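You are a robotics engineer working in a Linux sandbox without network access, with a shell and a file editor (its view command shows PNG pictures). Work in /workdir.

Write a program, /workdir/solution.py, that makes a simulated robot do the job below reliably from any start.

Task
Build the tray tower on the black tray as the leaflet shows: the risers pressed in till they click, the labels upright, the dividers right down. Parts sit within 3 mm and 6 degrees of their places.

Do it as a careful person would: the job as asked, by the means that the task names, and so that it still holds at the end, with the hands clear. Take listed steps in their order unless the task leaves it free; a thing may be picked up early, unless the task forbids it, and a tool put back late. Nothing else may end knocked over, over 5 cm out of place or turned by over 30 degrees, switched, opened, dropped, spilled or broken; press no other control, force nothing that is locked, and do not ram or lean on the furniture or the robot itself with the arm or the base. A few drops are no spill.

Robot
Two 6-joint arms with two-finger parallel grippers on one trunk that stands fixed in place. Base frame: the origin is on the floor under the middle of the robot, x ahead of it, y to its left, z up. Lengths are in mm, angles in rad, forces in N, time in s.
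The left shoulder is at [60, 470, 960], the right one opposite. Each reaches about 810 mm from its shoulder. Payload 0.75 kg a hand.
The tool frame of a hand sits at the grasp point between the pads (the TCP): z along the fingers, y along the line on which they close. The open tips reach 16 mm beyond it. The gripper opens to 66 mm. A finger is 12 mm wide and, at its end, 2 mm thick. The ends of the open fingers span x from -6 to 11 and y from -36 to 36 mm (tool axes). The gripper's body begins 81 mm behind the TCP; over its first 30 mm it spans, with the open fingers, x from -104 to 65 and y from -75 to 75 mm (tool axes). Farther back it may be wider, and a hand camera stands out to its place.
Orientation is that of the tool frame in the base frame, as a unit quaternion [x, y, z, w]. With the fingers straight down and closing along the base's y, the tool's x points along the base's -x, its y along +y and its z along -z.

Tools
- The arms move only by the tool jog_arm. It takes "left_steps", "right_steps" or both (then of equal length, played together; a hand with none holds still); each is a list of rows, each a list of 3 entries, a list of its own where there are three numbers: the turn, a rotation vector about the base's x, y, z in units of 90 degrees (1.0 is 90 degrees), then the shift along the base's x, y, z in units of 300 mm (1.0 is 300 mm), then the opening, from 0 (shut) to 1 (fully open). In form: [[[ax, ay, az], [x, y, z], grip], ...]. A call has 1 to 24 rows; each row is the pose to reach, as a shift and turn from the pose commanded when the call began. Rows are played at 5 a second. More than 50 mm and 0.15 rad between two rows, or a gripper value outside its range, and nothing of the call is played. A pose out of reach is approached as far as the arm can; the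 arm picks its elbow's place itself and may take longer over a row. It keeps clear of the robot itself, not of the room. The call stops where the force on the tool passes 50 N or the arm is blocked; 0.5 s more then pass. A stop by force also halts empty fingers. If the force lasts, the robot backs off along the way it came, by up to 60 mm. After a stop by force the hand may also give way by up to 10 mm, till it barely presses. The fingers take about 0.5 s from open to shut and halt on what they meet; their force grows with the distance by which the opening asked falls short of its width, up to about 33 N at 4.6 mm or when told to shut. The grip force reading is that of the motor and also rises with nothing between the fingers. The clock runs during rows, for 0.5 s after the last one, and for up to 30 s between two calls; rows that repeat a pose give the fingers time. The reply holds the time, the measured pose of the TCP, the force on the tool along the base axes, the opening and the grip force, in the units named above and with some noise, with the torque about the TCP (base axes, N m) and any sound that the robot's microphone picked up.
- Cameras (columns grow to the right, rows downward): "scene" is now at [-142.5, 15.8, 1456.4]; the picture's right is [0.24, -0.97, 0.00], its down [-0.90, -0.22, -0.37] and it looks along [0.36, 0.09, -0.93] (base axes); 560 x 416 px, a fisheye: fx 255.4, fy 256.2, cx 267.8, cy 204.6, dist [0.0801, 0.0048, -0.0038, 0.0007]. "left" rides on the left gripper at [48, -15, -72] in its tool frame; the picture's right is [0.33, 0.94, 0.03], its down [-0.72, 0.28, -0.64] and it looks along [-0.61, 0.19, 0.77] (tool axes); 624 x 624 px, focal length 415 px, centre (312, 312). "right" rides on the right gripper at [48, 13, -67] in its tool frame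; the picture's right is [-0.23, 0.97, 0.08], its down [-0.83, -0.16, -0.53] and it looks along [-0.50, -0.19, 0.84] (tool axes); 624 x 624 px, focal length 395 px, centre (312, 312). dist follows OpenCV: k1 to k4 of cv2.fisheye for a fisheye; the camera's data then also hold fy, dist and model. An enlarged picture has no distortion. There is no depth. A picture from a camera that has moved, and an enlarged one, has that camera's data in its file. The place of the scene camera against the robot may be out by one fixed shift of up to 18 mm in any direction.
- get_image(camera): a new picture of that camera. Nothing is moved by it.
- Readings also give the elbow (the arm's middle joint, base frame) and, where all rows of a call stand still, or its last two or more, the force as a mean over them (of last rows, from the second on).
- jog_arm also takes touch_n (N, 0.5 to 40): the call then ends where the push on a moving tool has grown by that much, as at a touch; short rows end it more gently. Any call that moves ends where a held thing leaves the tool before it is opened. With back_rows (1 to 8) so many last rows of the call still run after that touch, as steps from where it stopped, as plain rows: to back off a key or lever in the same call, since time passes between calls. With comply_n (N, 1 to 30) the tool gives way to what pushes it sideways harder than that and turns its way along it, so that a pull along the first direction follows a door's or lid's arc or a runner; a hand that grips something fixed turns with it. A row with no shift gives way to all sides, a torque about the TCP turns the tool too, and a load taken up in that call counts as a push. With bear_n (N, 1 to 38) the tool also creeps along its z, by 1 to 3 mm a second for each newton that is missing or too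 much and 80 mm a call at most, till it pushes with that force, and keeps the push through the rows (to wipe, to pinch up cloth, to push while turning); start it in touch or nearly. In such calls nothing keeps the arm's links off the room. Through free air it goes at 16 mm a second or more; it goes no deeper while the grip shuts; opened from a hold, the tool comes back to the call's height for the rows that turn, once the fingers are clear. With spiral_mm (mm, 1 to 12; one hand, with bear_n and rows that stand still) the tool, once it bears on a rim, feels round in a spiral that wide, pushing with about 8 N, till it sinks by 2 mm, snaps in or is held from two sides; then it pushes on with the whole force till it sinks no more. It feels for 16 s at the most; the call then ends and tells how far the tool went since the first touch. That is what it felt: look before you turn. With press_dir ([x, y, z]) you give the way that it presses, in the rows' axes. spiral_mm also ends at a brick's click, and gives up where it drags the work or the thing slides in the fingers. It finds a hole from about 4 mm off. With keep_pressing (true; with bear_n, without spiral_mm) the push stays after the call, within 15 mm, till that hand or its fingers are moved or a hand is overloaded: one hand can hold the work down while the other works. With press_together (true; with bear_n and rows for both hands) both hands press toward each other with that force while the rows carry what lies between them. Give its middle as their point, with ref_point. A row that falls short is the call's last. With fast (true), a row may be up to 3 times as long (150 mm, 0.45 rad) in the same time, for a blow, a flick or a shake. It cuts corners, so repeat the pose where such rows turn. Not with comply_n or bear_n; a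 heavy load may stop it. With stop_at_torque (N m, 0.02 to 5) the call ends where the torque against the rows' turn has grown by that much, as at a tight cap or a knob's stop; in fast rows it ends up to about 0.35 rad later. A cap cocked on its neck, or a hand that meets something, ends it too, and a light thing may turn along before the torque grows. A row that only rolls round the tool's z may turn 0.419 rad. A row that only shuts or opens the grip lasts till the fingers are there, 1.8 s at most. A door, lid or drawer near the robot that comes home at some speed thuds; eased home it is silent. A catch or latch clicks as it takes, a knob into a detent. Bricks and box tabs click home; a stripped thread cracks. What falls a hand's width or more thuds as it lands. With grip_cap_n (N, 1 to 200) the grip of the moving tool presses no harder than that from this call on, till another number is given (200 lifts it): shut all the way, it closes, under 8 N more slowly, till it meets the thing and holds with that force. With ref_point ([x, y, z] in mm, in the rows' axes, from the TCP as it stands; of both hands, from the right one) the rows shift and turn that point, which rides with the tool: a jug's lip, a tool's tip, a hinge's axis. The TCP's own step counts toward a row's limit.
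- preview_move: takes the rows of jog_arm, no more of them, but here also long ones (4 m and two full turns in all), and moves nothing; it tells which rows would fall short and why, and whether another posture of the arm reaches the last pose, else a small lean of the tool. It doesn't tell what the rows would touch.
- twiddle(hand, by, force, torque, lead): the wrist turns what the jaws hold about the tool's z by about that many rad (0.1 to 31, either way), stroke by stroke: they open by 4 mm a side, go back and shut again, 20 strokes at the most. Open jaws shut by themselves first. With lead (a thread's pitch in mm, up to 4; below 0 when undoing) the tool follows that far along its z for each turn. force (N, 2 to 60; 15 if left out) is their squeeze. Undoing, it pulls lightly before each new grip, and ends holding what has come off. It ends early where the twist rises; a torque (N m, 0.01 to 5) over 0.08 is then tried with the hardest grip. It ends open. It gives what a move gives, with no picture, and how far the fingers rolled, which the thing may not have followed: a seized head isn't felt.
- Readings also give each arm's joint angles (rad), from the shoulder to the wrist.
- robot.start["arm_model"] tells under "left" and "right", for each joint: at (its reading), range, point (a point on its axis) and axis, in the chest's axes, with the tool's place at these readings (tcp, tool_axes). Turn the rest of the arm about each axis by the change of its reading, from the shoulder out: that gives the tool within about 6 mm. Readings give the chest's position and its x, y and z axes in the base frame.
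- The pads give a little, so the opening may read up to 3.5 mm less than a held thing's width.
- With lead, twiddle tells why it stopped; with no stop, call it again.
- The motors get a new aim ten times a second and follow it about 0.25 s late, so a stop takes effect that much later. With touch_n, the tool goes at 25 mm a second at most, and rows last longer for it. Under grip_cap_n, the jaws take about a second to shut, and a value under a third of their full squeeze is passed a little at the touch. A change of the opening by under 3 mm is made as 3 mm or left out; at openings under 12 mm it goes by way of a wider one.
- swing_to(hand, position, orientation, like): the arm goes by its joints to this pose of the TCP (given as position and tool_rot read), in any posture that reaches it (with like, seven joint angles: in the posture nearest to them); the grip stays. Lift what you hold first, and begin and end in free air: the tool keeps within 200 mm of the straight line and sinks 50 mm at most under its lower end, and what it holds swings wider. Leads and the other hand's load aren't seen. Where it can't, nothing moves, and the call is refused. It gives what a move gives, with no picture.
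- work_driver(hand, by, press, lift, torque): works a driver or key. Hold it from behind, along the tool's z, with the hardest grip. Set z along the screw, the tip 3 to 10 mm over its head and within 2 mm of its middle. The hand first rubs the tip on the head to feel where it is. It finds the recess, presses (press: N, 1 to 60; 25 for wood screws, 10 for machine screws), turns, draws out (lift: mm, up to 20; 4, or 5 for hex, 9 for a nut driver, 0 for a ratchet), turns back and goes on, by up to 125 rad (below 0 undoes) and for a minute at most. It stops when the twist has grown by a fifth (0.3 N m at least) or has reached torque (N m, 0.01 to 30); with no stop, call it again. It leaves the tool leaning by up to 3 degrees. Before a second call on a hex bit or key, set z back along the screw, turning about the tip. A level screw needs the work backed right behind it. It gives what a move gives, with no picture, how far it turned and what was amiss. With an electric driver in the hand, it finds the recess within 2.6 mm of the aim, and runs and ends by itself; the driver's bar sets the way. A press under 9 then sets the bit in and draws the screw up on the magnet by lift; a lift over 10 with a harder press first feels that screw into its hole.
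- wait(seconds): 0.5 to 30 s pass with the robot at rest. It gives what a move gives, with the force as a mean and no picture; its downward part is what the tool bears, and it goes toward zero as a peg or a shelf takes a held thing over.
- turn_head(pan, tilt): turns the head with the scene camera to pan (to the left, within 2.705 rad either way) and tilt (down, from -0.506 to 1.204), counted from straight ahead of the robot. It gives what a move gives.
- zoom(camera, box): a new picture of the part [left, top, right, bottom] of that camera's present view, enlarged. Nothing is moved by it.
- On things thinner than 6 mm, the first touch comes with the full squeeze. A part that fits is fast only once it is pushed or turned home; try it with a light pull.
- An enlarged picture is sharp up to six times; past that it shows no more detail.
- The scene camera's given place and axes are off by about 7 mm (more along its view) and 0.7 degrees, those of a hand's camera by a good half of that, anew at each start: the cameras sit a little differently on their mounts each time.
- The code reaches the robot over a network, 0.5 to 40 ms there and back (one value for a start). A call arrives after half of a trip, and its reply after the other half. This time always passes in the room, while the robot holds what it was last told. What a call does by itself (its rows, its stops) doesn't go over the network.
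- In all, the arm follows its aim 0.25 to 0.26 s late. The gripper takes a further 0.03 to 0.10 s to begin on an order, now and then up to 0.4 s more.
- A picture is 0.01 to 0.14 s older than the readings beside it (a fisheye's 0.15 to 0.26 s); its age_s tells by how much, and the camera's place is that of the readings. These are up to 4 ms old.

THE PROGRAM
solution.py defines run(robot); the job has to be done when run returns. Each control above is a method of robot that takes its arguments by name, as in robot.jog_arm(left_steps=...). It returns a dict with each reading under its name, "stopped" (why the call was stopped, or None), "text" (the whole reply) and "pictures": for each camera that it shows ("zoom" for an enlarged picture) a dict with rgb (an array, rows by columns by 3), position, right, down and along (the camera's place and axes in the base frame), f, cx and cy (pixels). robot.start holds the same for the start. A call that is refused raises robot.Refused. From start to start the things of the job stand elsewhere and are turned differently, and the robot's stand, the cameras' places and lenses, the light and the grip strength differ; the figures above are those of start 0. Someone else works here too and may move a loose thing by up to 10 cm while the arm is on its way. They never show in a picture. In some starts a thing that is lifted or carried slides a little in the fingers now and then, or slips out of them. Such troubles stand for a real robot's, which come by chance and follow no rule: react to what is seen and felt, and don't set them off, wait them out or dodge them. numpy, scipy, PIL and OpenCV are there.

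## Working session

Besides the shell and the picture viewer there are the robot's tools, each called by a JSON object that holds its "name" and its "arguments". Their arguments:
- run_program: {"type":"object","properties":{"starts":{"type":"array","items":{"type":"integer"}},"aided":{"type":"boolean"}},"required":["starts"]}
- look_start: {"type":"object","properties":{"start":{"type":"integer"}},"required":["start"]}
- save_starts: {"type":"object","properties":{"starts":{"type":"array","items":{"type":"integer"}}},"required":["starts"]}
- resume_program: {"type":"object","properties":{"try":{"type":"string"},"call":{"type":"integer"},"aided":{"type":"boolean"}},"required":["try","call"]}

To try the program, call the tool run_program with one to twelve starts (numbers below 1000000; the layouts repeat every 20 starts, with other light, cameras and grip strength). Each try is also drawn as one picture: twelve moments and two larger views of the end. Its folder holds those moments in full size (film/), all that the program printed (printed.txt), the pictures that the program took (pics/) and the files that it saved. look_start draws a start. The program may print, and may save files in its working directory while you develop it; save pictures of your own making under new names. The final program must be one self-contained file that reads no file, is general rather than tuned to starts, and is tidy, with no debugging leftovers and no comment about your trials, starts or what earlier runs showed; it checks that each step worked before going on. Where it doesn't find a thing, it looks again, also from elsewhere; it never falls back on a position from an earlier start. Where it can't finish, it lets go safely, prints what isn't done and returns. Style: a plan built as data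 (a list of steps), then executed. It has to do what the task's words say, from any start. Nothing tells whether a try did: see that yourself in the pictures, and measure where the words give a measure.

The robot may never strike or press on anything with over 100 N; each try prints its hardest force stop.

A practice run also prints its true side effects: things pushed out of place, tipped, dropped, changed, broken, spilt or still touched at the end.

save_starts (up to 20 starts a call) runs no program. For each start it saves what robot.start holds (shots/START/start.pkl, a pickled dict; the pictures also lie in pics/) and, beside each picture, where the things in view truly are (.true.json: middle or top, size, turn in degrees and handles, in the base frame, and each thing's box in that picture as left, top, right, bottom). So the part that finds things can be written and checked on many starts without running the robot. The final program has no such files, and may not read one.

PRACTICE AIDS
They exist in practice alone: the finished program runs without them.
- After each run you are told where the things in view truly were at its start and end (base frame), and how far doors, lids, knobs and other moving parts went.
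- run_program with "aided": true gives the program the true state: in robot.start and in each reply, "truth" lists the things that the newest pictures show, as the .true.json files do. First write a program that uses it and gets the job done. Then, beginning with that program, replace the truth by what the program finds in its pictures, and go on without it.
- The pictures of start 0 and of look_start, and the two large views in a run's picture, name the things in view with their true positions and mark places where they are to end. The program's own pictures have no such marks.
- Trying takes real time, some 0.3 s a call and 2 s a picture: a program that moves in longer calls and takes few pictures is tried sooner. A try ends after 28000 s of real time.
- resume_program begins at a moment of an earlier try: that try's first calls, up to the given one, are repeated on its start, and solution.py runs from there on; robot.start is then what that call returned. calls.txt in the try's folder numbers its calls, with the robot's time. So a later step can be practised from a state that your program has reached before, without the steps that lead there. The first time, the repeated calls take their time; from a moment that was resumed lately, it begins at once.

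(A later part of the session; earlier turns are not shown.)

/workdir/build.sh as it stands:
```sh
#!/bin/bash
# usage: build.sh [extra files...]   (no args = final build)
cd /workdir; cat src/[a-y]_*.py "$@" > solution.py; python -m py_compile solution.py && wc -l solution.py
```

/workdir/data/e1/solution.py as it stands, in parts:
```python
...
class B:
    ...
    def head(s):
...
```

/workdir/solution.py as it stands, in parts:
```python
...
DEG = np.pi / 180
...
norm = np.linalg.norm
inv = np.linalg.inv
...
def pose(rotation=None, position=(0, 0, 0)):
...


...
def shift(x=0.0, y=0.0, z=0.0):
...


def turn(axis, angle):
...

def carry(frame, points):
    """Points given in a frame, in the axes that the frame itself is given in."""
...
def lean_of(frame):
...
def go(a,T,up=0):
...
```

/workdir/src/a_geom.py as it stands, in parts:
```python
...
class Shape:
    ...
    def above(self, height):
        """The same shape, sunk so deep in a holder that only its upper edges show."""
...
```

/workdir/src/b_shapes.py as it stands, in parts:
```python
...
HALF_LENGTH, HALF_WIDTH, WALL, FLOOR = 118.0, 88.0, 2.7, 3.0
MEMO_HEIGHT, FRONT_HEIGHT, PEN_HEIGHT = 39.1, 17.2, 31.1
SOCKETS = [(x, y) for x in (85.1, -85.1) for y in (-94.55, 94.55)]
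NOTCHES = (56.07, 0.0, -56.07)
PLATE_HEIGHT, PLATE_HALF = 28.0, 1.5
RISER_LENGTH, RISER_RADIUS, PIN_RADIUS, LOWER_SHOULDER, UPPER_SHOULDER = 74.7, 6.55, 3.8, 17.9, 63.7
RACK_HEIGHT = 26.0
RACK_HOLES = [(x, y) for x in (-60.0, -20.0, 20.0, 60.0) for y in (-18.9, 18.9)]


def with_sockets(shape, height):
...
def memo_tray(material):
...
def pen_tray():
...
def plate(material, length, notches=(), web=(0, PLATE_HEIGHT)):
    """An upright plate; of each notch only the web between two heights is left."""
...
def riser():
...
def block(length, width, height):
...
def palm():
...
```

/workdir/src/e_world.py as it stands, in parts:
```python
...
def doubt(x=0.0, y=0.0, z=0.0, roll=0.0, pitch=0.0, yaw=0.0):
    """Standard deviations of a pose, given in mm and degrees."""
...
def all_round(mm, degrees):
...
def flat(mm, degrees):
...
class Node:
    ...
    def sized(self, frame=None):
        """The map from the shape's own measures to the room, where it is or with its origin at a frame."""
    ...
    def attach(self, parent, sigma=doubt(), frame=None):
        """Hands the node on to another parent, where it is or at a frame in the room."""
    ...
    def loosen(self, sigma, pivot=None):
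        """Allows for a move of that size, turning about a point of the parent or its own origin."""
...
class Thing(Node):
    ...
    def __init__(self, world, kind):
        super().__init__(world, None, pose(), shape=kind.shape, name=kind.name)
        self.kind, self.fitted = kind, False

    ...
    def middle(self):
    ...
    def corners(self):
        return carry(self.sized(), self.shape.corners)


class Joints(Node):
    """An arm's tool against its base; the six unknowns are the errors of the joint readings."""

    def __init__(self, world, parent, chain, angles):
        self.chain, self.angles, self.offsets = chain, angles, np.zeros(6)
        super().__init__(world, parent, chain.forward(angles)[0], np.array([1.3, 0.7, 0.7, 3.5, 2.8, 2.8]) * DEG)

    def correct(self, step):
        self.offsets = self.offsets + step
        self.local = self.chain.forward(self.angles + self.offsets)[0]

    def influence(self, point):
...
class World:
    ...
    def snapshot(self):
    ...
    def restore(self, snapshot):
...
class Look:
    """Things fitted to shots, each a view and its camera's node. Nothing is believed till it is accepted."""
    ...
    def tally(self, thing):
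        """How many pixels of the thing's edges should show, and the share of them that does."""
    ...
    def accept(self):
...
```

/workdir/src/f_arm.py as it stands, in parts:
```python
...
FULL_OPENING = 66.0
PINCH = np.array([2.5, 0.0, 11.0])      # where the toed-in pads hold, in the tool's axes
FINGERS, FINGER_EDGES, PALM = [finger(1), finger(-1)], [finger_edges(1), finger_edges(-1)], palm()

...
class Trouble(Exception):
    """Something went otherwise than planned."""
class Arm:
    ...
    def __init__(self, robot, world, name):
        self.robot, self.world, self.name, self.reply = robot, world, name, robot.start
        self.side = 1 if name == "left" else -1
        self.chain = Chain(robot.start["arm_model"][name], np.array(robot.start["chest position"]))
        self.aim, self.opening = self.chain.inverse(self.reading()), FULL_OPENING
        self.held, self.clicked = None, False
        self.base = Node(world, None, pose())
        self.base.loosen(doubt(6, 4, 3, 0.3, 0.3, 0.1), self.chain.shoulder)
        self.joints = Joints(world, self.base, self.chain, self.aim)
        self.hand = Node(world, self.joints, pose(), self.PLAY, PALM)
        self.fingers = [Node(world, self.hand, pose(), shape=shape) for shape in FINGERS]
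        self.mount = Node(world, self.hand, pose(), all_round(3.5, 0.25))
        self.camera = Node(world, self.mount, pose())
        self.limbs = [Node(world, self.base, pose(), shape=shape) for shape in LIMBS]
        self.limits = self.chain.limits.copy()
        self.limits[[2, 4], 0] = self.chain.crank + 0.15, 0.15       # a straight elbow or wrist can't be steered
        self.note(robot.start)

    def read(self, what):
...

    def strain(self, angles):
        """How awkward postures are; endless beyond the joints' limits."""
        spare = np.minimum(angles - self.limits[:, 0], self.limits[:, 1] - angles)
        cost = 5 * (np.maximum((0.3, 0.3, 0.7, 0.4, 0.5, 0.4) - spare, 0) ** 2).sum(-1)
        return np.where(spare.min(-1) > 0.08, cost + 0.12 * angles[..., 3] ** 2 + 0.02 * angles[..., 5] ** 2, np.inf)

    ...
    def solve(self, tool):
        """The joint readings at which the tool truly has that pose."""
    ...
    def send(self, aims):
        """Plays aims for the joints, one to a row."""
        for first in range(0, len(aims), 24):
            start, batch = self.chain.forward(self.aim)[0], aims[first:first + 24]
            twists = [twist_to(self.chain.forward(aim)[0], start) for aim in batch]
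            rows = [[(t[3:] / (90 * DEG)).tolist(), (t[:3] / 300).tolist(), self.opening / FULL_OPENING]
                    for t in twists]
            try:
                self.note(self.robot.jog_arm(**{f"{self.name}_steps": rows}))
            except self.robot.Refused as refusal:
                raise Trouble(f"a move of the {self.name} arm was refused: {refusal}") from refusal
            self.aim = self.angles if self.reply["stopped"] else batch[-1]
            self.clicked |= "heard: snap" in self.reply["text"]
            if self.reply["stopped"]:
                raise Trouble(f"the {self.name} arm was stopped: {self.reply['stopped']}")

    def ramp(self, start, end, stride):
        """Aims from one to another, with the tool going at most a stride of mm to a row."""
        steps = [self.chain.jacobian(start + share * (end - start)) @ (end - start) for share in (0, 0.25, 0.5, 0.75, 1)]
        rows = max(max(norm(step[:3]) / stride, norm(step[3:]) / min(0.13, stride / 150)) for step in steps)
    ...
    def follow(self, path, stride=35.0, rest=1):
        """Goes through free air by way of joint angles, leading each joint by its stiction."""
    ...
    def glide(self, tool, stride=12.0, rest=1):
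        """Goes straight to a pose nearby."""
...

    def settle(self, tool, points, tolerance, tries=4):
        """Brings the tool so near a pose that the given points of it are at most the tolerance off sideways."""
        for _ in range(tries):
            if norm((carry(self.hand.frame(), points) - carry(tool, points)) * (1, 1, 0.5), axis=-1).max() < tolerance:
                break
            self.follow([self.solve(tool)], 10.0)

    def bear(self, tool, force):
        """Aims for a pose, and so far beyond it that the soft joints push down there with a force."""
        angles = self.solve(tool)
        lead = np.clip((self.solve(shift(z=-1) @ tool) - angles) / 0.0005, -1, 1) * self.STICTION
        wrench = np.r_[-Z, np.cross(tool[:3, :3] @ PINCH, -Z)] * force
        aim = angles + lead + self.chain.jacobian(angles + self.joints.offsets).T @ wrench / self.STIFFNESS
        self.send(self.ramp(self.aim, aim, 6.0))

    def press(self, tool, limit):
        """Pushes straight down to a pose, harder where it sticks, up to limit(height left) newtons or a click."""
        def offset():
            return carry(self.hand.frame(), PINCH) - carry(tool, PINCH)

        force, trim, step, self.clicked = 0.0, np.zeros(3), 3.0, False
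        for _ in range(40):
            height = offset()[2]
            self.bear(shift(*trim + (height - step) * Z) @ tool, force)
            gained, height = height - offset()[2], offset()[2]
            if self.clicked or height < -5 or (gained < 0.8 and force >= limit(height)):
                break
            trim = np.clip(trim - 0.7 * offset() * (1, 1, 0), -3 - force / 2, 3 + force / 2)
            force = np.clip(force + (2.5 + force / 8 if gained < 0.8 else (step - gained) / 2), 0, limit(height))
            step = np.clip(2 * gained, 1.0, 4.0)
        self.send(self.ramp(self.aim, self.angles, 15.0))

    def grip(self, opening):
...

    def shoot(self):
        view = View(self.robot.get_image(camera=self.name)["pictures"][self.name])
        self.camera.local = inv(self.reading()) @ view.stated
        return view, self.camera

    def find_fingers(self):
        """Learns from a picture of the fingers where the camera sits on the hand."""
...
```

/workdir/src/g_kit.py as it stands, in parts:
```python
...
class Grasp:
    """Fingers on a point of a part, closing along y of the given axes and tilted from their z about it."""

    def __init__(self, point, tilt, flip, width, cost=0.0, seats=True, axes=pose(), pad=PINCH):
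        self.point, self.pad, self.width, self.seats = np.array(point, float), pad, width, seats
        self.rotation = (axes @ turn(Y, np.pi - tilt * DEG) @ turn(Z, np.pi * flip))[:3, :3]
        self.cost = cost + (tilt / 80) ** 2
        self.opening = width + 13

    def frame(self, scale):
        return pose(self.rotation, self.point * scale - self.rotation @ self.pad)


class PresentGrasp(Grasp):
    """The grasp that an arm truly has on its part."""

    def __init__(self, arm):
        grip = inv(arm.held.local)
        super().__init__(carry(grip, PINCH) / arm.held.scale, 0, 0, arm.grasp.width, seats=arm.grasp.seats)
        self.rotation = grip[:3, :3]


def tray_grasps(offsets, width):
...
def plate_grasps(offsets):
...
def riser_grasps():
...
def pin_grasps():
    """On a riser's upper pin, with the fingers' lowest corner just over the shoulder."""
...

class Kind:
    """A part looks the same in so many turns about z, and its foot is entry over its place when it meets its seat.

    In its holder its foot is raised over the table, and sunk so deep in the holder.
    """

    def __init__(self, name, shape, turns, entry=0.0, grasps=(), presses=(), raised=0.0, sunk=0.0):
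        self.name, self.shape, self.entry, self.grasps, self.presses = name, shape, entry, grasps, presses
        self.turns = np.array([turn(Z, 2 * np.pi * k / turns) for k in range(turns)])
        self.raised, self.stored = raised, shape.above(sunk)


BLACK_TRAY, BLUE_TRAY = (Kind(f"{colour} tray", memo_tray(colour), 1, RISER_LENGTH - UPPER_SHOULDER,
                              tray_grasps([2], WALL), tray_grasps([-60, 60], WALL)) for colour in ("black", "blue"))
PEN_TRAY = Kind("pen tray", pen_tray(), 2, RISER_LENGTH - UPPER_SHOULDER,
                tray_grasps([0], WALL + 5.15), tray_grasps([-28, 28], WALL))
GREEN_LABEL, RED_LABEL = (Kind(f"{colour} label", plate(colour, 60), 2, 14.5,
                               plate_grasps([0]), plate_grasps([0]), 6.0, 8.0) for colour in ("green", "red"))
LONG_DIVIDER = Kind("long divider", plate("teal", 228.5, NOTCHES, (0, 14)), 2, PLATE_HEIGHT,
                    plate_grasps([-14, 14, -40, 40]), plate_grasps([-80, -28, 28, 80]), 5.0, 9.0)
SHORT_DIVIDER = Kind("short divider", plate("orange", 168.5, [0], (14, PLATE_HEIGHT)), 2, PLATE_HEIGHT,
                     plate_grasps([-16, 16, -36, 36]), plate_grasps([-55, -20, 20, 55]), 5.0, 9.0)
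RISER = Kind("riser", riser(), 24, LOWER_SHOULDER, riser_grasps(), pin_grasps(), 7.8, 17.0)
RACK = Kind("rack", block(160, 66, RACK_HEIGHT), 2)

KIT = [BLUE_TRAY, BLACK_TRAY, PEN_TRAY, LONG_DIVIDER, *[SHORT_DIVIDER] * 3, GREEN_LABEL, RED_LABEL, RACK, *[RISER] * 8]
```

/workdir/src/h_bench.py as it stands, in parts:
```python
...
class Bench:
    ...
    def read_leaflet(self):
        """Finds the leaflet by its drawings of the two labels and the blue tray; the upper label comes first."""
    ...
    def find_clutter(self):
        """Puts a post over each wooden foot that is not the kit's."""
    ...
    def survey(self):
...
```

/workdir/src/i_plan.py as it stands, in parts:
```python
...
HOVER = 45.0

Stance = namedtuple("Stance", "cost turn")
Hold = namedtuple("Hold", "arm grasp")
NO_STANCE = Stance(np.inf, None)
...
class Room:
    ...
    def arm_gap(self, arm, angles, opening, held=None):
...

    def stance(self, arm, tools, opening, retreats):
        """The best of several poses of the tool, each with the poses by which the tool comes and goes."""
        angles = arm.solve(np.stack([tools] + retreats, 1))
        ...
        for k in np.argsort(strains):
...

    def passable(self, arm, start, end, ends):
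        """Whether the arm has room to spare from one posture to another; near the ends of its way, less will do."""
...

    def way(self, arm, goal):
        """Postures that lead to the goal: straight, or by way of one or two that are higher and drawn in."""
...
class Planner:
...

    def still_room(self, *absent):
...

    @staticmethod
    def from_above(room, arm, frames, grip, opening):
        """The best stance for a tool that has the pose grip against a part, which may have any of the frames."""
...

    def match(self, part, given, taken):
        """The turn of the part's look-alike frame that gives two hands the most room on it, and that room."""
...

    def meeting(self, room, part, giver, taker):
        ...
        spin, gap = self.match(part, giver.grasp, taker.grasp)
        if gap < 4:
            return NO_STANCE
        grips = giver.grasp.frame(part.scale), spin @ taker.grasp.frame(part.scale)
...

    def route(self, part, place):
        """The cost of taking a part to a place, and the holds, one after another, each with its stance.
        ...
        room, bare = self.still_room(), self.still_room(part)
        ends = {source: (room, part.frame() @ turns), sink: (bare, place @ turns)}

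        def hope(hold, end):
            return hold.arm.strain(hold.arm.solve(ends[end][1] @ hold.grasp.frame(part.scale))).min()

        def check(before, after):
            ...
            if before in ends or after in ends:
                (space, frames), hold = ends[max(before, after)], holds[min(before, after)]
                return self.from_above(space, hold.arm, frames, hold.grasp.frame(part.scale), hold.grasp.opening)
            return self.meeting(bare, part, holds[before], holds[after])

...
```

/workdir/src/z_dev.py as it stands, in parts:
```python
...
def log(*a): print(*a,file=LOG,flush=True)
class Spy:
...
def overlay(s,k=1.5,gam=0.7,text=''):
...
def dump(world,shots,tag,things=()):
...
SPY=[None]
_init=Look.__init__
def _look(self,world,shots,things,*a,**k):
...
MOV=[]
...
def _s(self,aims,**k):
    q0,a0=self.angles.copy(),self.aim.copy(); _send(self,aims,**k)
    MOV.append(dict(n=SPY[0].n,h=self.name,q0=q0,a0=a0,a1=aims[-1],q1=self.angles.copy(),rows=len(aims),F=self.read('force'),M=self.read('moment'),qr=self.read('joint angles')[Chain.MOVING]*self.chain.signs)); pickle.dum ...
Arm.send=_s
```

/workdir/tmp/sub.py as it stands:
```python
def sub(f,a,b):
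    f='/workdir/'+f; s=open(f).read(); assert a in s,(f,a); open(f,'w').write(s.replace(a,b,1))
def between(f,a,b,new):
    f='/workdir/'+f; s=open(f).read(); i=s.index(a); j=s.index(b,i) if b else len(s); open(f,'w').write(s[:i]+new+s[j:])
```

```bash
cd /workdir; cat > src/j_work.py <<'E'


# ---------------------------------------------------------------------------
# Picking, passing, putting and pressing, with a look before and after each
# ---------------------------------------------------------------------------

def pointing(position, heading, tilt):
    """A pose of the tool whose fingers are tilted from straight down toward a heading."""
    return shift(*position) @ turn(Z, heading) @ turn(Y, np.pi - tilt)


class Worker:
    GAZE = np.array([-0.42, 0.0, 0.9])      # from the tool toward the middle of its camera's view

    def __init__(self, robot):
        self.world = World()
        self.arms = [Arm(robot, self.world, name) for name in ("left", "right")]
        self.bench = Bench(robot, self.world)
        self.planner = Planner(self.bench, self.arms)

    def travel(self, arm, tool):
        arm.withdraw()
        arm.follow(self.planner.room(arm.base).way(arm, arm.solve(tool)), 24.0 if arm.held else 38.0, rest=2)

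    def park(self, arm):
        tool = pointing((200, arm.side * 720, 1090), arm.side * 0.9, 0.3)
        if norm(arm.angles - arm.solve(tool)) > 0.3:
            self.travel(arm, tool)

    def call(self, arm, tool):
        """Brings one arm in, with the other out of its way."""
        self.park(self.arms[arm is self.arms[0]])
        self.travel(arm, tool)

    def gaze(self, arm, spot, distance, heading=0.0, tilt=0.0):
        """A picture of a spot by an arm's camera, from as steeply above as it reaches; None if it doesn't."""
        bearing, room = np.arctan2(*(spot - arm.chain.shoulder)[1::-1]), self.planner.still_room()
        for lean in sorted(np.arange(-0.4, 1.0, 0.1), key=abs):
            tool = (shift(*spot) @ turn(Z, bearing) @ turn(Y, -lean) @ pointing((0, 0, 0), heading, tilt)
                    @ shift(*-distance * self.GAZE))
            if arm.strain(arm.solve(tool)) < 1.5 and room.arm_gap(arm, arm.solve(tool), arm.opening) > 11:
                self.call(arm, tool)
                return arm.shoot()
        return None

    def calibrate(self, arm):
        """Learns the errors of an arm's readings from pictures of its fingers and of a tray."""
        trays = [thing for thing in self.bench.things if thing.kind in TRAYS and thing.parent]
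        tray = min(trays, key=lambda tray: abs(norm(tray.middle() - arm.chain.shoulder) - 500))
        for distance, heading, tilt in ((200, 0.0, 0.0), (130, 1.3, -0.3), (150, -1.3, -0.2)):
            shot = self.gaze(arm, tray.middle(), distance, heading, tilt)
            for opening in (25, FULL_OPENING) if heading == 0 else ():
                arm.grip(opening)
                arm.find_fingers()
            if shot:
                observe(self.world, [shot], [tray], 4000)

    def see(self, arms, things):
        shots = [arm.shoot() for arm in arms] + [self.bench.head.shoot(things[0].corners())]
        for thing in things:
            thing.unsettle()
        if not observe(self.world, shots, things):
            raise Trouble(f"the {' or the '.join(thing.name for thing in things)} is not where it was thought to be")

    def close_in(self, part, hold, tool, away):
        """Brings the open fingers round a part from where away(mm) is, and shuts them."""
        arm, grasp = hold
        arm.exit = arm.hand.frame()
        self.see([arm], [part])
        arm.glide(away(HOVER / 3))
        self.see([arm], [part])
        arm.glide(tool())
        arm.settle(tool(), [PINCH], 0.9)
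        arm.grasp = grasp
        arm.grip(0)
        if not arm.feels_part():
            raise Trouble(f"the fingers have missed the {part.name}")

    def reach_down(self, part, hold, spin):
        def tool():
            return part.frame() @ spin @ hold.grasp.frame(part.scale)

        hold.arm.withdraw()
        hold.arm.opening = hold.grasp.opening
        self.call(hold.arm, shift(z=HOVER) @ tool())
        self.close_in(part, hold, tool, lambda mm: shift(z=mm) @ tool())

    def pick(self, part, hold, spin):
        self.reach_down(part, hold, spin)
        hold.arm.take(part)
        hold.arm.exit = shift(z=HOVER) @ hold.arm.hand.frame()
        hold.arm.withdraw()
        self.see([hold.arm], [part])

    def hand_over(self, part, giver, taker, meeting):
        spin = self.planner.match(part, giver.grasp, taker.grasp)[0]

        def tool():
            return part.frame() @ spin @ taker.grasp.frame(part.scale)

        self.call(giver.arm, meeting)
        taker.arm.opening = taker.grasp.opening
        self.travel(taker.arm, tool() @ shift(z=-HOVER))
        self.close_in(part, taker, tool, lambda mm: tool() @ shift(z=-mm))
        giver.arm.held, giver.arm.exit = None, giver.arm.hand.frame() @ shift(z=-HOVER)
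        taker.arm.take(part)
        giver.arm.withdraw()
        self.see([taker.arm], [part])

    def put(self, arm, seat, spin):
        """Lowers the held part into its seat, lifting it and aiming anew while it lands on the rim, and lets go."""
        part, kind = arm.held, arm.held.kind
        things = [part] + [seat.base] * isinstance(seat.base, Thing)

        def tool(height):
            return shift(z=height) @ seat.frame() @ spin @ inv(part.local)

        self.call(arm, tool(HOVER))
        arm.exit, arm.clicked = arm.hand.frame(), False
        self.see([arm], things)
        for _ in range(5):
            arm.glide(tool(kind.entry + 5))
            for _ in range(2):
                self.see([arm], things)
                feet = carry(part.sized(part.local), part.shape.corners[part.shape.corners[:, 2] == 0])
                if arm.settle(tool(kind.entry + 4), feet, 0.9) < 2:
                    break
            arm.press(tool(0), lambda height: kind.forces[int(height < kind.entry - 4)])
            for thing in things:
                thing.unsettle(2)
            self.see([arm], things)
            if seat.has_entered(part):
                return self.let_go(arm, part, seat, things)
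            arm.glide(shift(z=8) @ arm.hand.frame())
        raise Trouble(f"the {part.name} does not go into its seat")

    def let_go(self, arm, part, seat, things):
        part.attach(seat.base, all_round(1.0, min(3.0, 1 / part.shape.radius / DEG)))
        part.clicked, arm.held, arm.exit = arm.clicked, None, shift(z=HOVER) @ arm.hand.frame()
        arm.withdraw()
        self.see([arm], things)

    def press_home(self, part, seat):
        hold, stance = self.planner.pressing(part, seat)
        self.reach_down(part, hold, stance.frame)
        hold.arm.clicked = False
        hold.arm.press(seat.nearest(part) @ stance.frame @ hold.grasp.frame(part.scale), lambda _: part.kind.forces[2])
        seat.base.unsettle(2)
        if hold.arm.clicked:
            part.attach(seat.base, frame=seat.nearest(part))
        self.let_go(hold.arm, part, seat, [part, seat.base])
E
cat > src/k_job.py <<'E'


# ---------------------------------------------------------------------------
# The plan, and working through it
# ---------------------------------------------------------------------------

Step = namedtuple("Step", "kind base local")


def tower_plan(labels):
    """The leaflet's steps: a kind of part, the tray that takes it, and its place in that tray's axes."""
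    across, steps = turn(Z, np.pi / 2), []
    for tray, label, next_tray in zip((BLACK_TRAY, BLUE_TRAY), labels, (BLUE_TRAY, PEN_TRAY)):
        steps.append(Step(label, tray, shift(-HALF_LENGTH - 2.0, 0, FLOOR) @ across))
        steps += [Step(RISER, tray, shift(x, y, MEMO_HEIGHT - LOWER_SHOULDER)) for x, y in SOCKETS]
        steps.append(Step(next_tray, tray, shift(z=MEMO_HEIGHT + UPPER_SHOULDER - LOWER_SHOULDER)))
    steps.append(Step(LONG_DIVIDER, PEN_TRAY, shift(z=FLOOR)))
    return steps + [Step(SHORT_DIVIDER, PEN_TRAY, shift(x, 0, FLOOR) @ across) for x in NOTCHES]


class Builder(Worker):
    def prepare(self):
        for arm in self.arms:
            arm.glide(shift(z=70) @ arm.hand.frame(), 25.0, rest=0)
            self.park(arm)
        self.bench.survey()
        for arm in self.arms[::-1]:
            self.calibrate(arm)
        self.bench.read_leaflet()
        self.bench.find_clutter()

    def choose(self, kind, seat):
        """Of the loose parts of a kind, the one that is on its way or else the easiest to bring."""
        loose = [part for part in self.bench.all(kind) if part.parent and not part.fitted]
        loose = [part for part in loose if part.shape is kind.shape] or loose
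        if not loose:
            raise Trouble(f"no {kind.name} is to be seen")
        return loose[0] if len(loose) == 1 else min(loose, key=lambda part: self.planner.route(part, seat.frame())[0])

    def advance(self, part, seat):
        """Takes a part over the next leg of its way to a seat."""
        legs = self.planner.route(part, seat.frame())[1]
        if not legs:
            raise Trouble(f"no grasp takes the {part.name} to its place")
        (first, start), (second, stance) = legs[:2]
        if first.arm.held is not part:
            self.pick(part, first, start.frame)
        elif second is not first:
            self.hand_over(part, first, second, stance.frame)
        else:
            self.put(first.arm, seat, stance.frame)

    def recover(self):
        for arm in self.arms:
            arm.withdraw()
        for arm in self.arms:
            if not arm.held:
                self.park(arm)
        self.bench.survey()

    def do(self, step):
        """Works at a step till its part is seen to sit in its place."""
        seat, troubles, presses = Seat(self.bench.all(step.base)[0], step.local), 0, 0
        while troubles < 4:
            try:
                part = self.choose(step.kind, seat)
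                if part.parent is not seat.base or not seat.has_entered(part):
                    self.advance(part, seat)
                elif part.clicked or (part.kind is not RISER or presses > 1) and seat.rise(part) < 1.0 + 0.4 * presses:
                    return seat.keep(part)
                elif presses < 4:
                    presses += 1
                    self.press_home(part, seat)
                else:
                    break
            except Trouble as trouble:
                print(trouble)
                troubles += 1
                self.recover()
        raise Trouble(f"the {step.kind.name} could not be fitted")


def run(robot):
    builder = Builder(robot)
    builder.prepare()
    for step in tower_plan(builder.bench.labels):
        builder.do(step)
    for arm in builder.arms:
        builder.park(arm)
E
PYTHONPATH=tmp python - <<'E'
from sub import *
# kit
between('src/g_kit.py','class Kind:',None,'''class Kind:
    """A part looks the same in so many turns about z, and its foot is entry over its place when it meets its seat.

    The forces are those with which it is set on the seat's rim, pushed in, and pressed home by one of the presses.
    In its holder its foot is raised over the table, and sunk so deep in the holder.
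    """

    def __init__(self, name, shape, turns, entry=0.0, forces=(), grasps=(), presses=(), raised=0.0, sunk=0.0):
        self.name, self.shape, self.entry, self.forces = name, shape, entry, forces
        self.turns = np.array([turn(Z, 2 * np.pi * k / turns) for k in range(turns)])
        self.grasps, self.presses, self.raised, self.stored = grasps, presses, raised, shape.above(sunk)


BLACK_TRAY, BLUE_TRAY = (Kind(f"{colour} tray", memo_tray(colour), 1, RISER_LENGTH - UPPER_SHOULDER, (7, 10, 20),
                              tray_grasps([2], WALL), tray_grasps([-60, 60], WALL)) for colour in ("black", "blue"))
PEN_TRAY = Kind("pen tray", pen_tray(), 2, RISER_LENGTH - UPPER_SHOULDER, (7, 10, 20),
                tray_grasps([0], WALL + 5.15), tray_grasps([-28, 28], WALL))
GREEN_LABEL, RED_LABEL = (Kind(f"{colour} label", plate(colour, 60), 2, 14.5, (4, 5, 8),
                               plate_grasps([0, -18, 18]), plate_grasps([0]), 6.0, 8.0) for colour in ("green", "red"))
LONG_DIVIDER = Kind("long divider", plate("teal", 228.5, NOTCHES, (0, 14)), 2, PLATE_HEIGHT, (5, 14, 25),
                    plate_grasps([-14, 14, -40, 40]), plate_grasps([-80, -28, 28, 80]), 5.0, 9.0)
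SHORT_DIVIDER = Kind("short divider", plate("orange", 168.5, [0], (14, PLATE_HEIGHT)), 2, PLATE_HEIGHT, (5, 14, 25),
                     plate_grasps([-16, 16, -36, 36]), plate_grasps([-55, -20, 20, 55]), 5.0, 9.0)
RISER = Kind("riser", riser(), 24, LOWER_SHOULDER, (7, 13, 38), riser_grasps(), pin_grasps(), 7.8, 17.0)
RACK = Kind("rack", block(160, 66, RACK_HEIGHT), 2)

TRAYS = [BLUE_TRAY, BLACK_TRAY, PEN_TRAY]
KIT = [*TRAYS, LONG_DIVIDER, *[SHORT_DIVIDER] * 3, GREEN_LABEL, RED_LABEL, RACK, *[RISER] * 8]


class Seat(namedtuple("Seat", "base local")):
    """A part's place on a tray or the table."""

    def frame(self):
        return self.base.frame() @ pose(self.local[:3, :3], self.local[:3, 3] * self.base.scale)

    def nearest(self, part):
        """The place, in that one of the part's look-alike turns which is nearest to its present one."""
        return max(self.frame() @ part.kind.turns, key=lambda frame: frame[:3, 0] @ part.frame()[:3, 0])

    def misfit(self, part, points):
        return carry(part.sized(), points) - carry(part.sized(self.nearest(part)), points)

    def rise(self, part):
        return self.misfit(part, part.shape.corners)[:, 2].max()

    def has_entered(self, part):
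        return self.rise(part) < part.kind.entry - 4 and norm(self.misfit(part, (0, 0, 0))[:2]) < 3.5

    def keep(self, part):
        part.attach(self.base, all_round(0.3, 0.3 / part.shape.radius / DEG))
        part.fitted = True
''')
sub('src/g_kit.py','''tilted from their z about it."""
''','''tilted from their z about it."""
    LEEWAY = 0.0
''')
sub('src/g_kit.py','''    """The grasp that an arm truly has on its part."""
''','''    """The grasp that an arm truly has on its part, for which some mm less room have to do."""
    LEEWAY = 2.5
''')
# world
sub('src/e_world.py','self.kind, self.fitted = kind, False','self.kind, self.clicked, self.fitted = kind, False, False')
sub('src/e_world.py','''        return carry(self.sized(), self.shape.corners)
''','''        return carry(self.sized(), self.shape.corners)

    def unsettle(self, times=1.0):
        """Allows for so many times the little that a thing may have moved unseen, in a hand or on its support."""
        if isinstance(self.parent.parent, Joints):
            self.loosen(times * doubt(0.7, 0.15, 0.7, 0.7, 1.5, 0.3), PINCH)
            return
        degrees = 0.5 / self.shape.radius / DEG
        if isinstance(self.parent, Thing):
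            self.loosen(times * all_round(0.15, degrees / 3))
            self.parent.unsettle(times)
        else:
            self.loosen(times * (all_round(0.5, degrees) if self.kind.raised else flat(0.5, degrees)))
''')
open('src/e_world.py','a').write('''

def observe(world, shots, things, tries=1500):
    """Fits things to shots, each also from farther off if it fits poorly. Tells whether all were recognised."""
    def fitted(chosen, count):
        Look(world, shots, chosen, count).follow()
        return Look(world, shots, chosen, tries=0)

    start, look = world.snapshot(), fitted(things, tries)
    for thing in things:
        share, before = look.tally(thing)[1], world.snapshot()
        if share < 0.75:
            thing.unsettle(6)
            if fitted([thing], 3000).fit.support > share + 0.08:
                look = Look(world, shots, things, tries=0)
            else:
                world.restore(before)
    if min(look.tally(thing)[1] for thing in things) < 0.35:
        world.restore(start)
        return False
    look.accept()
    return True
''')
sub('src/f_arm.py','''PINCH = np.array([2.5, 0.0, 11.0])      # where the toed-in pads hold, in the tool's axes
''','')
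sub('src/b_shapes.py','''for y in (-18.9, 18.9)]
''','''for y in (-18.9, 18.9)]
PINCH = np.array([2.5, 0.0, 11.0])      # where the toed-in pads hold, in the tool's axes
''')
sub('src/f_arm.py','palm()\n\nLIMBS','palm()\nLIMBS')
sub('src/f_arm.py','self.held, self.clicked = None, False','self.held, self.grasp, self.exit, self.clicked = None, None, None, False')
sub('src/f_arm.py','''{self.reply['stopped']}")
''','''{self.reply['stopped']}")
            if self.held and not self.feels_part():
                part, self.held, self.held.parent = self.held, None, None
                raise Trouble(f"the {part.name} has slipped out of the fingers")
''')
sub('src/f_arm.py','''                part, self.held, self.held.parent = self.held, None, None
''','''                part, self.held = self.held, None
                part.put(None, part.frame(), doubt())
''')
between('src/f_arm.py','    def settle(','    def bear(','''    def settle(self, tool, points, tolerance):
        """Moves toward a pose till the given points of the tool are within a tolerance. Tells how far off they were."""
        def error():
            return norm((carry(self.hand.frame(), points) - carry(tool, points)) * (1, 1, 0.5), axis=-1).max()

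        first = error()
        for _ in range(3):
            if error() > tolerance:
                self.follow([self.solve(tool)], 10.0)
        return first

''')
sub('src/f_arm.py','force, trim, step, self.clicked = 0.0, np.zeros(3), 3.0, False','force, trim, step = 0.0, np.zeros(3), 3.0')
sub('src/f_arm.py','''    def shoot(self):
''','''    def feels_part(self):
        return self.grasp.width * 0.6 - 0.8 < self.read("grip_width") < self.grasp.width * 1.2 + 3

    def take(self, part):
        """Notes that the part is now centred between the shut fingers."""
        local = inv(self.hand.frame()) @ part.frame()
        spots = carry(part.sized(local), part.kind.turns[:, :3, :3] @ self.grasp.point)
        part.put(self.hand, shift(y=-min(spots - PINCH, key=norm)[1]) @ local, doubt())
        part.loosen(doubt(1, 0.4, 1, 3, 2, 1), PINCH)
        self.held, self.exit, part.shape, part.clicked = part, None, part.kind.shape, False

    def withdraw(self):
        """Leaves a tight place by the way that was noted on entering it; fingers that carry nothing open first."""
        if self.opening == 0 and not self.held:
            self.grip(self.grasp.opening)
        if self.exit is not None:
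            self.glide(self.exit, 8.0 if self.held else 12.0)
            self.exit = None

    def shoot(self):
''')
# planner
sub('src/i_plan.py','"cost turn"','"cost frame"')
between('src/i_plan.py','    def stance(','    def passable(','''    def stance(self, hold, part, frame):
        """The best of a part's look-alike turns for a hand that comes straight down on it where it has that frame."""
        arm, grasp = hold
        tools = frame @ part.kind.turns @ grasp.frame(part.scale)
        postures = arm.solve(np.stack([shift(z=height) @ tools for height in (0, HOVER / 3, HOVER)], 1))
        strains, best = arm.strain(postures, grasp.LEEWAY / 40).mean(1), NO_STANCE
        for k in np.argsort(strains):
            if strains[k] >= best.cost - 0.05:
                break
            gaps = (self.arm_gap(arm, angles, grasp.opening) + grasp.LEEWAY for angles in postures[k])
            gap = next(gaps)
            if gap > 0 and strains[k] + max(0, 5 - gap) / 10 < best.cost and min(gaps) > 0:
                best = Stance(strains[k] + max(0, 5 - gap) / 10, part.kind.turns[k])
        return best

''')
between('src/i_plan.py','    @staticmethod\n    def from_above','    def match(','''    def pressing(self, part, seat):
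        """The best hold and stance for pressing a part home, near where it stands highest."""
        room, best = self.still_room(), (np.inf, None, None)
        costs = {grasp: grasp.cost - seat.misfit(part, grasp.point)[2] / 2 for grasp in part.kind.presses}
        for grasp, arm in product(sorted(costs, key=costs.get), self.arms):
            if costs[grasp] < best[0]:
                stance = room.stance(Hold(arm, grasp), part, part.frame())
                if costs[grasp] + stance.cost < best[0] and (len(part.kind.turns) > 2 or stance.frame[0, 0] > 0):
                    best = costs[grasp] + stance.cost, Hold(arm, grasp), stance
        if best[1] is None:
            raise Trouble(f"no hand can press the {part.name}")
        return best[1:]

''')
sub('src/i_plan.py','        if gap < 4:\n','        if gap < 4 - giver.grasp.LEEWAY:\n')
sub('src/i_plan.py','(room, part.frame() @ turns), sink: (bare, place @ turns)','(room, part.frame()), sink: (bare, place)')
sub('src/i_plan.py','hold.arm.strain(hold.arm.solve(ends[end][1] @ hold.grasp.frame(part.scale))).min()','hold.arm.strain(hold.arm.solve(ends[end][1] @ turns @ hold.grasp.frame(part.scale)), 0.07).min()')
sub('src/i_plan.py','''                (space, frames), hold = ends[max(before, after)], holds[min(before, after)]
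                return self.from_above(space, hold.arm, frames, hold.grasp.frame(part.scale), hold.grasp.opening)
''','''                space, frame = ends[max(before, after)]
                return space.stance(holds[min(before, after)], part, frame)
''')
sub('src/f_arm.py','def strain(self, angles):','def strain(self, angles, leeway=0.0):')
sub('src/f_arm.py','spare.min(-1) > 0.08,','spare.min(-1) > 0.08 - leeway,')
E
cat >> src/z_dev.py <<'E'

def tru(t):
    T=SPY[0].truth
    if not T or not isinstance(t,Thing): return ''
    key={'black tray':'tray','blue tray':'tray','pen tray':'pen'}.get(t.name,t.name.split()[-1]); c=[u for u in T if key in u['name']]
    if not c: return ''
    u=min(c,key=lambda u:norm(u['centre']-t.middle()))
    return f"[{t.name} true {np.array(u['centre'])} yaw {u['yaw']} tilt {u['tilt']} est-true {(t.middle()-u['centre']).round(1)} lean {lean_of(t.frame())/DEG:.1f}]"
def gs(h):
    R=h.grasp.rotation; return f"{h.arm.name[0]}{np.arctan2(R[0,2],-R[2,2])/DEG:.0f}{'f' if R[1,1]<0 else ''}@{h.grasp.point.round()}"
def desc(a):
    return a.name if isinstance(a,(Thing,Arm,Kind)) else gs(a) if isinstance(a,Hold) else a.kind.name+str(a.local[:3,3]) if isinstance(a,Step) else ''
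def trace(cls,name,after=None):
    f=getattr(cls,name)
    def g(self,*a,**k):
        if not after: log('=' if name=='do' else '>',SPY[0].n,SPY[0].t,f'r{time.time()-T0:.0f}',name,*filter(None,map(desc,a)))
        try: return f(self,*a,**k)
        finally:
            if after: after(self,*a)
    setattr(cls,name,g)
T0=time.time()
for n in('pick','hand_over','put','let_go','press_home','calibrate'): trace(Worker,n)
for n in('do','recover'): trace(Builder,n)
trace(Worker,'see',lambda s,arms,things:log('     ',tru(things[0])))
trace(Arm,'grip',lambda a,o:log('    grip',o,'w',a.read('grip_width'),a.read('gripper_force')))
trace(Arm,'bear',lambda a,T,F:log('    bear',SPY[0].n,f'{F:.0f}N','off',(carry(a.hand.frame(),PINCH)-carry(PT[0],PINCH)).round(1),'F',a.read('force'),'CLICK'*a.clicked))
PT=[None]; _press=Arm.press
def _p(s,T,*a,**k): PT[0]=T; return _press(s,T,*a,**k)
Arm.press=_p
trace(Seat,'has_entered',lambda s,p:log('    misfit',s.misfit(p,(0,0,0)).round(1),'rise',round(s.rise(p),1),'lean',round(lean_of(p.frame())/DEG,1)))
_print=print
def print(*a,**k):
    _print(*a,**k)
    if not k: log('PRINT',SPY[0].n,*a)
_run=run
def run(robot):
    SPY[0]=Spy(robot)
    try: _run(SPY[0])
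    except Exception: log(traceback.format_exc()); _print(traceback.format_exc()[-400:])
    _print('calls',SPY[0].n,'real',round(time.time()-T0))
E
PYTHONPATH=tmp python - <<'E'
from sub import *
between('src/z_dev.py','_init=Look.__init__','MOV=[]','''_init=Look.__init__; LAST=[]
def _look(self,world,shots,things,*a,**k): _init(self,world,shots,things,*a,**k); LAST.append(self); del LAST[:-12]
Look.__init__=_look
_observe=observe
def observe(world,shots,things,*a,**k):
    name=dump(world,shots,things[0].name.replace(' ','_'),things); t=time.time(); LAST.clear()
    ok=_observe(world,shots,things,*a,**k); l=[l for l in LAST if l.things is things][-1]
    txt=' '.join(f'{t.name[:3]}:{l.tally(t)[0]:.0f}/{l.tally(t)[1]:.2f}' for t in things)
    log('  ',name[:4],SPY[0].n,f'|x|={norm(LAST[0].fit.x):.1f}',txt,'WIDE'*(l is not LAST[1]),'' if ok else 'FAILED',f'{time.time()-t:.1f}s')
    if l.fit.sights: cv2.imwrite(f'{name}.jpg',np.hstack([cv2.resize(overlay(s,1.25,text=name+' '+txt),(780,780)) for s in l.fit.sights]))
    return ok

''')
sub('src/z_dev.py',"; pickle.dump(MOV,open('moves.pkl','wb'))","")
sub('src/z_dev.py',"    _print('calls'","    pickle.dump(MOV,open('moves.pkl','wb'))\n    _print('calls'")
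E
./build.sh src/z_dev.py; python -m pyflakes solution.py 2>/dev/null | head; cd tmp; OMP_NUM_THREADS=1 python t12.py 7 | sed 's/@54//g; s/ris //g'
```

```text
1957 solution.pyTraceback (most recent call last):
  File "/workdir/tmp/t12.py", line 21, in <module>
    base=b.all(st.base)[0]; place=base.frame()@pose(st.seat[:3,:3],st.seat[:3,3]*w.scale)
                                                    ^^^^^^^
AttributeError: 'Step' object has no attribute 'seat'
```

```bash
cd /workdir; PYTHONPATH=tmp python - <<'E'
from sub import *
sub('src/i_plan.py','def stance(self, hold, part, frame):','def stance(self, hold, part, frame, turns):')
sub('src/i_plan.py','frame @ part.kind.turns @ grasp.frame(part.scale)','frame @ turns @ grasp.frame(part.scale)')
sub('src/i_plan.py','part.kind.turns[k])','turns[k])')
sub('src/i_plan.py','part, part.frame())\n','part, part.frame(), turns)\n')
sub('src/i_plan.py',' and (len(part.kind.turns) > 2 or stance.frame[0, 0] > 0):',':')
sub('src/i_plan.py','''        costs = {grasp: grasp.cost''','''        turns = part.kind.turns if part.kind is RISER else part.kind.turns[:1]
        costs = {grasp: grasp.cost''')
sub('src/i_plan.py','after)], part, frame)','after)], part, frame, turns)')
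E
sed -i 's/st\.seat/st.local/g' tmp/t12.py; ./build.sh src/z_dev.py; cd tmp; OMP_NUM_THREADS=1 python t12.py 7 | sed 's/@54//g; s/ris //g'
```

```text
1958 solution.py
7 14s gre 4.2 l-40f@18>r30f@-18(3s) | 4.8 l21>r70@31 | 4.9 l21>r70@31 | 4.7 l21>r70@31 | 0.5 l42 | blu 0.2 r0f@-85 | red 4.3 l-20@18>r-50@18(3s) | 4.5 l35>r63f@31 | 5.1 l35>r70@31 | 4.8 l42f>r63f@31 | 0.8 l42 | pen 3.4 l-20f@-84>r0f@84 | lon 0.3 r10@-14 | sho 1.1 r-20f@16 | sho 0.4 r10@-16 | sho 0.3 r0f@16
```

{"name": "run_program", "arguments": {"starts": [15,10], "aided": true}}

```text
start 15: the program ran to its end; ended at 1098 s after 1034 calls; force stops 0; side effects: none; picture: runs/013_start15/film.png
truly, at the start (base frame, mm): memo tray middle [377.0, -5.0, 763.0], turned -104.0 degrees; memo tray middle [442.0, 236.0, 763.0], turned -98.0 degrees; pen tray middle [349.0, -232.0, 759.0], turned -95.0 degrees; label plate middle [462.0, 452.0, 763.0], turned 130.0 degrees; label plate middle [490.0, 476.0, 763.0], turned 130.0 degrees; long divider middle [398.0, -364.0, 757.0], turned 164.0 degrees; short divider middle [391.0, -405.0, 763.0], turned 165.0 degrees; short divider middle [385.0, -426.0, 763.0], turned 165.0 degrees; short divider middle [379.0, -448.0, 763.0], turned 165.0 degrees; tray riser middle [555.0, 391.0, 786.0], turned -14.0 degrees; tray riser middle [592.0, 392.0, 786.0], turned -97.0 degrees; tray riser middle [629.0, 393.0, 786.0], turned 30.0 degrees; tray riser middle [666.0, 394.0, 786.0], turned 91.0 degrees; tray riser middle [555.0, 356.0, 786.0], turned 91.0 degrees; tray riser middle [593.0, 357.0, 786.0], turned 91.0 degrees; tray riser middle [630.0, 358.0, 786.0], turned 91.0 degrees
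truly, at the end (base frame, mm): memo tray middle [377.0, -3.0, 763.0], turned -103.0 degrees; memo tray middle [378.0, -3.0, 842.0], turned -103.0 degrees; pen tray middle [381.0, -3.0, 918.0], turned -103.0 degrees; label plate middle [272.0, 23.0, 761.0], turned 77.0 degrees; label plate middle [273.0, 22.0, 840.0], turned 77.0 degrees; long divider middle [382.0, -3.0, 920.0], turned -13.0 degrees; short divider middle [331.0, 9.0, 920.0], turned 77.0 degrees; short divider middle [382.0, -3.0, 920.0], turned 77.0 degrees; short divider middle [379.0, -448.0, 763.0], turned 165.0 degrees; tray riser middle [284.0, -70.0, 879.0], turned -80.0 degrees; tray riser middle [437.0, -107.0, 799.0], turned 48.0 degrees; tray riser middle [325.0, 100.0, 879.0], turned 42.0 degrees; tray riser middle [437.0, -107.0, 879.0], turned 1.0 degrees; leaflet middle [639.0, -111.0, 870.0], turned -94.0 degrees; oblong stamp middle [401.0, 737.0, 775.0], turned -58.0 degrees; round stamp middle [431.0, 674.0, 775.0], turned -70.0 degrees
the short divider or the pen tray is not where it was thought to be
the short divider is not where it was thought to be
 1955, in run
    try: _run(SPY[0])
         ~~~~^^^^^^^^
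  File "solution.py", line 1863, in run
    builder.do(step)
    ~~~~~~~~~~^^^^^^
  File "solution.py", line 1934, in g
    try: return f(self,*a,**k)
                ~^^^^^^^^^^^^^
  File "solution.py", line 1856, in do
    raise Trouble(f"the {step.kind.name} could not be fitted")
<run_path>.Trouble: the short divider could not be fitted

calls 1034 real 1638

start 10: the program ran to its end; ended at 211 s after 158 calls; force stops 0; side effects: none; picture: runs/013_start10/film.png
truly, at the start (base frame, mm): memo tray middle [457.0, 81.0, 768.0], turned -77.0 degrees; memo tray middle [461.0, -159.0, 768.0], turned 94.0 degrees; pen tray middle [421.0, 310.0, 764.0], turned 98.0 degrees; label plate middle [313.0, 499.0, 768.0], turned 79.0 degrees; label plate middle [353.0, 492.0, 768.0], turned 79.0 degrees; long divider middle [575.0, -283.0, 768.0], turned 14.0 degrees; short divider middle [581.0, -307.0, 768.0], turned 14.0 degrees; short divider middle [587.0, -330.0, 768.0], turned 14.0 degrees; short divider middle [593.0, -353.0, 768.0], turned 14.0 degrees; tray riser middle [422.0, 544.0, 794.0], turned 76.0 degrees; tray riser middle [460.0, 532.0, 794.0], turned -137.0 degrees; tray riser middle [499.0, 519.0, 794.0], turned 59.0 degrees; tray riser middle [537.0, 507.0, 794.0], turned 72.0 degrees; tray riser middle [410.0, 508.0, 794.0], turned 98.0 degrees; tray riser middle [448.0, 495.0, 794.0], turned 173.0 degrees; tray riser middle [487.0, 483.0, 794.0], turned 44.0 degrees
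truly, at the end (base frame, mm): memo tray middle [456.0, 81.0, 768.0], turned -77.0 degrees; memo tray middle [461.0, -159.0, 768.0], turned 94.0 degrees; pen tray middle [421.0, 310.0, 764.0], turned 98.0 degrees; label plate middle [343.0, 56.0, 766.0], turned -77.0 degrees; label plate middle [352.0, 491.0, 768.0], turned 79.0 degrees; long divider middle [575.0, -283.0, 768.0], turned 14.0 degrees; short divider middle [581.0, -307.0, 768.0], turned 14.0 degrees; short divider middle [587.0, -330.0, 768.0], turned 14.0 degrees; short divider middle [593.0, -353.0, 768.0], turned 14.0 degrees; tray riser middle [422.0, 544.0, 794.0], turned 76.0 degrees; tray riser middle [460.0, 532.0, 794.0], turned -137.0 degrees; tray riser middle [499.0, 519.0, 794.0], turned 59.0 degrees; tray riser middle [537.0, 507.0, 794.0], turned 72.0 degrees; tray riser middle [410.0, 508.0, 794.0], turned 98.0 degrees; tray riser middle [448.0, 495.0, 794.0], turned 173.0 degrees; tray riser middle [487.0, 483.0, 794.0], turned 44.0 degrees
the fingers have missed the red label
the fingers have missed the red label
the fingers have missed the red label
the fingers have missed the red label
line 1955, in run
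    try: _run(SPY[0])
         ~~~~^^^^^^^^
  File "solution.py", line 1863, in run
    builder.do(step)
    ~~~~~~~~~~^^^^^^
  File "solution.py", line 1934, in g
    try: return f(self,*a,**k)
                ~^^^^^^^^^^^^^
  File "solution.py", line 1856, in do
    raise Trouble(f"the {step.kind.name} could not be fitted")
<run_path>.Trouble: the red label could not be fitted

calls 158 real 179
```

```bash
cd /workdir; sed -n 1,200p runs/013_start10/log.txt | cut -c1-170 | sed -n 14,75p
```

```text
> 39 70.2 r64 pick red label l-10@[ 0.  0. 23.]
   L007 43 |x|=1.1 red:374/0.88   0.2s
      [red label true [313. 499. 768.] yaw 79.0 tilt 0 est-true [  7.  -30.8   5.1] lean 0.0]
   L008 46 |x|=0.6 red:433/0.70   0.3s
      [red label true [313. 499. 768.] yaw 79.0 tilt 0 est-true [  7.  -30.6   5.3] lean 0.2]
    grip 0 w 2.0 29.5
   L009 54 |x|=1.5 red:531/0.71   0.3s
      [red label true [313. 499. 814.] yaw 79.0 tilt 1 est-true [  7.3 -30.    4.9] lean 1.0]
> 54 88.1 r78 put left
   L010 58 |x|=0.6 red:537/0.66 bla:2166/0.69 WIDE  0.6s
      [red label true [349.  56. 805.] yaw -77.0 tilt 3 est-true [ -5.6 -22.1   5.6] lean 11.2]
   L011 61 |x|=1.1 red:550/0.60 bla:2099/0.69   0.6s
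      [red label true [347.  57. 785.] yaw -76.0 tilt 14 est-true [ -5.3 -22.7   5.7] lean 0.4]
   L012 64 |x|=0.6 red:554/0.62 bla:2049/0.66   0.5s
      [red label true [346.  56. 784.] yaw -76.0 tilt 14 est-true [ -5.3 -22.4   5.1] lean 0.5]
    bear 65 0N off [ 0.7 -0.1 15.3] F [ 1.9 -1.8  1.6] 
    bear 66 0N off [ 0.4 -0.8 14.5] F [ 2.  -0.9  6. ] 
    bear 67 2N off [-0.6  0.4 10.5] F [ 3.9 -4.1  2.6] 
    bear 68 1N off [-0.8  0.5  9.8] F [-3.1  5.   7.5] 
    bear 69 4N off [-0.8  0.6  9.3] F [-1.5  4.5 10.6] 
    bear 70 5N off [-0.8  0.6  9.3] F [-6.   7.1 12.9] 
   L013 73 |x|=0.9 red:511/0.67 bla:1977/0.71   0.5s
      [red label true [345.  55. 777.] yaw -77.0 tilt 13 est-true [ -4.9 -22.3   3.8] lean 1.0]
    misfit [-0.3 -0.2 10.4] rise 10.9 lean 1.0
   L014 77 |x|=1.0 red:553/0.68 bla:2138/0.70   0.5s
      [red label true [345.  55. 787.] yaw -76.0 tilt 13 est-true [ -4.8 -21.8   3.9] lean 0.2]
    bear 81 0N off [-1.1  0.8 14.5] F [ 1.7 -2.8  2.4] 
    bear 82 0N off [-0.6  0.8 10.3] F [-5.2  5.8  3.3] 
    bear 83 0N off [-0.5  1.3  7.8] F [-9.4 13.3  8.7] 
    bear 84 1N off [-0.4  1.2  7.7] F [-11.1  15.5  13.2] 
    bear 85 3N off [-0.4  1.1  7.7] F [-7.3  8.7 13.1] 
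    bear 86 5N off [-0.3  1.   7.6] F [-12.5  16.1  15.8] 
   L015 89 |x|=1.3 red:501/0.66 bla:2104/0.66   0.5s
      [red label true [344.  56. 775.] yaw -77.0 tilt 13 est-true [ -3.7 -22.3   3.7] lean 0.7]
    misfit [0.2 0.3 8.3] rise 8.6 lean 0.7
> 89 115.8 r115 let_go left red label
    grip 16.0 w 15.8 0.2
   L016 93 |x|=2.2 red:833/0.70 bla:2305/0.59 WIDE  0.8s
      [red label true [343.  56. 766.] yaw -77.0 tilt 0 est-true [ -7.1 -22.8  11.7] lean 0.4]
    misfit [-2.6 -0.1  7.4] rise 7.5 lean 0.4
> 93 119.5 r119 press_home red label
   L017 96 |x|=3.9 red:727/0.75 WIDE  0.3s
      [red label true [343.  56. 766.] yaw -77.0 tilt 0 est-true [ -7.1 -23.3  11.9] lean 2.5]
   L018 99 |x|=2.8 red:642/0.80 WIDE  0.3s
      [red label true [343.  56. 766.] yaw -77.0 tilt 0 est-true [ -8.  -23.5  13.5] lean 2.6]
    grip 0 w 0.0 23.7
PRINT 101 the fingers have missed the red label
> 101 126.4 r125 recover
    grip 16.0 w 16.0 0.1
    misfit [-2.5 -0.2  9.1] rise 9.4 lean 2.6
> 108 137.6 r132 press_home red label
   L019 112 |x|=2.3 red:763/0.78   0.2s
      [red label true [343.  56. 766.] yaw -77.0 tilt 0 est-true [ -8.5 -23.7  14.1] lean 2.5]
   L020 115 |x|=1.9 red:545/0.75   0.2s
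      [red label true [343.  56. 766.] yaw -77.0 tilt 0 est-true [ -8.6 -23.7  14.3] lean 2.8]
    grip 0 w 0.0 23.3
PRINT 119 the fingers have missed the red label
> 119 152.0 r141 recover
    grip 16.0 w 16.0 0.1
    misfit [-2.6 -0.2  9.8] rise 10.2 lean 2.8
> 126 163.0 r148 press_home red label
   L021 130 |x|=1.6 red:760/0.81   0.2s
```

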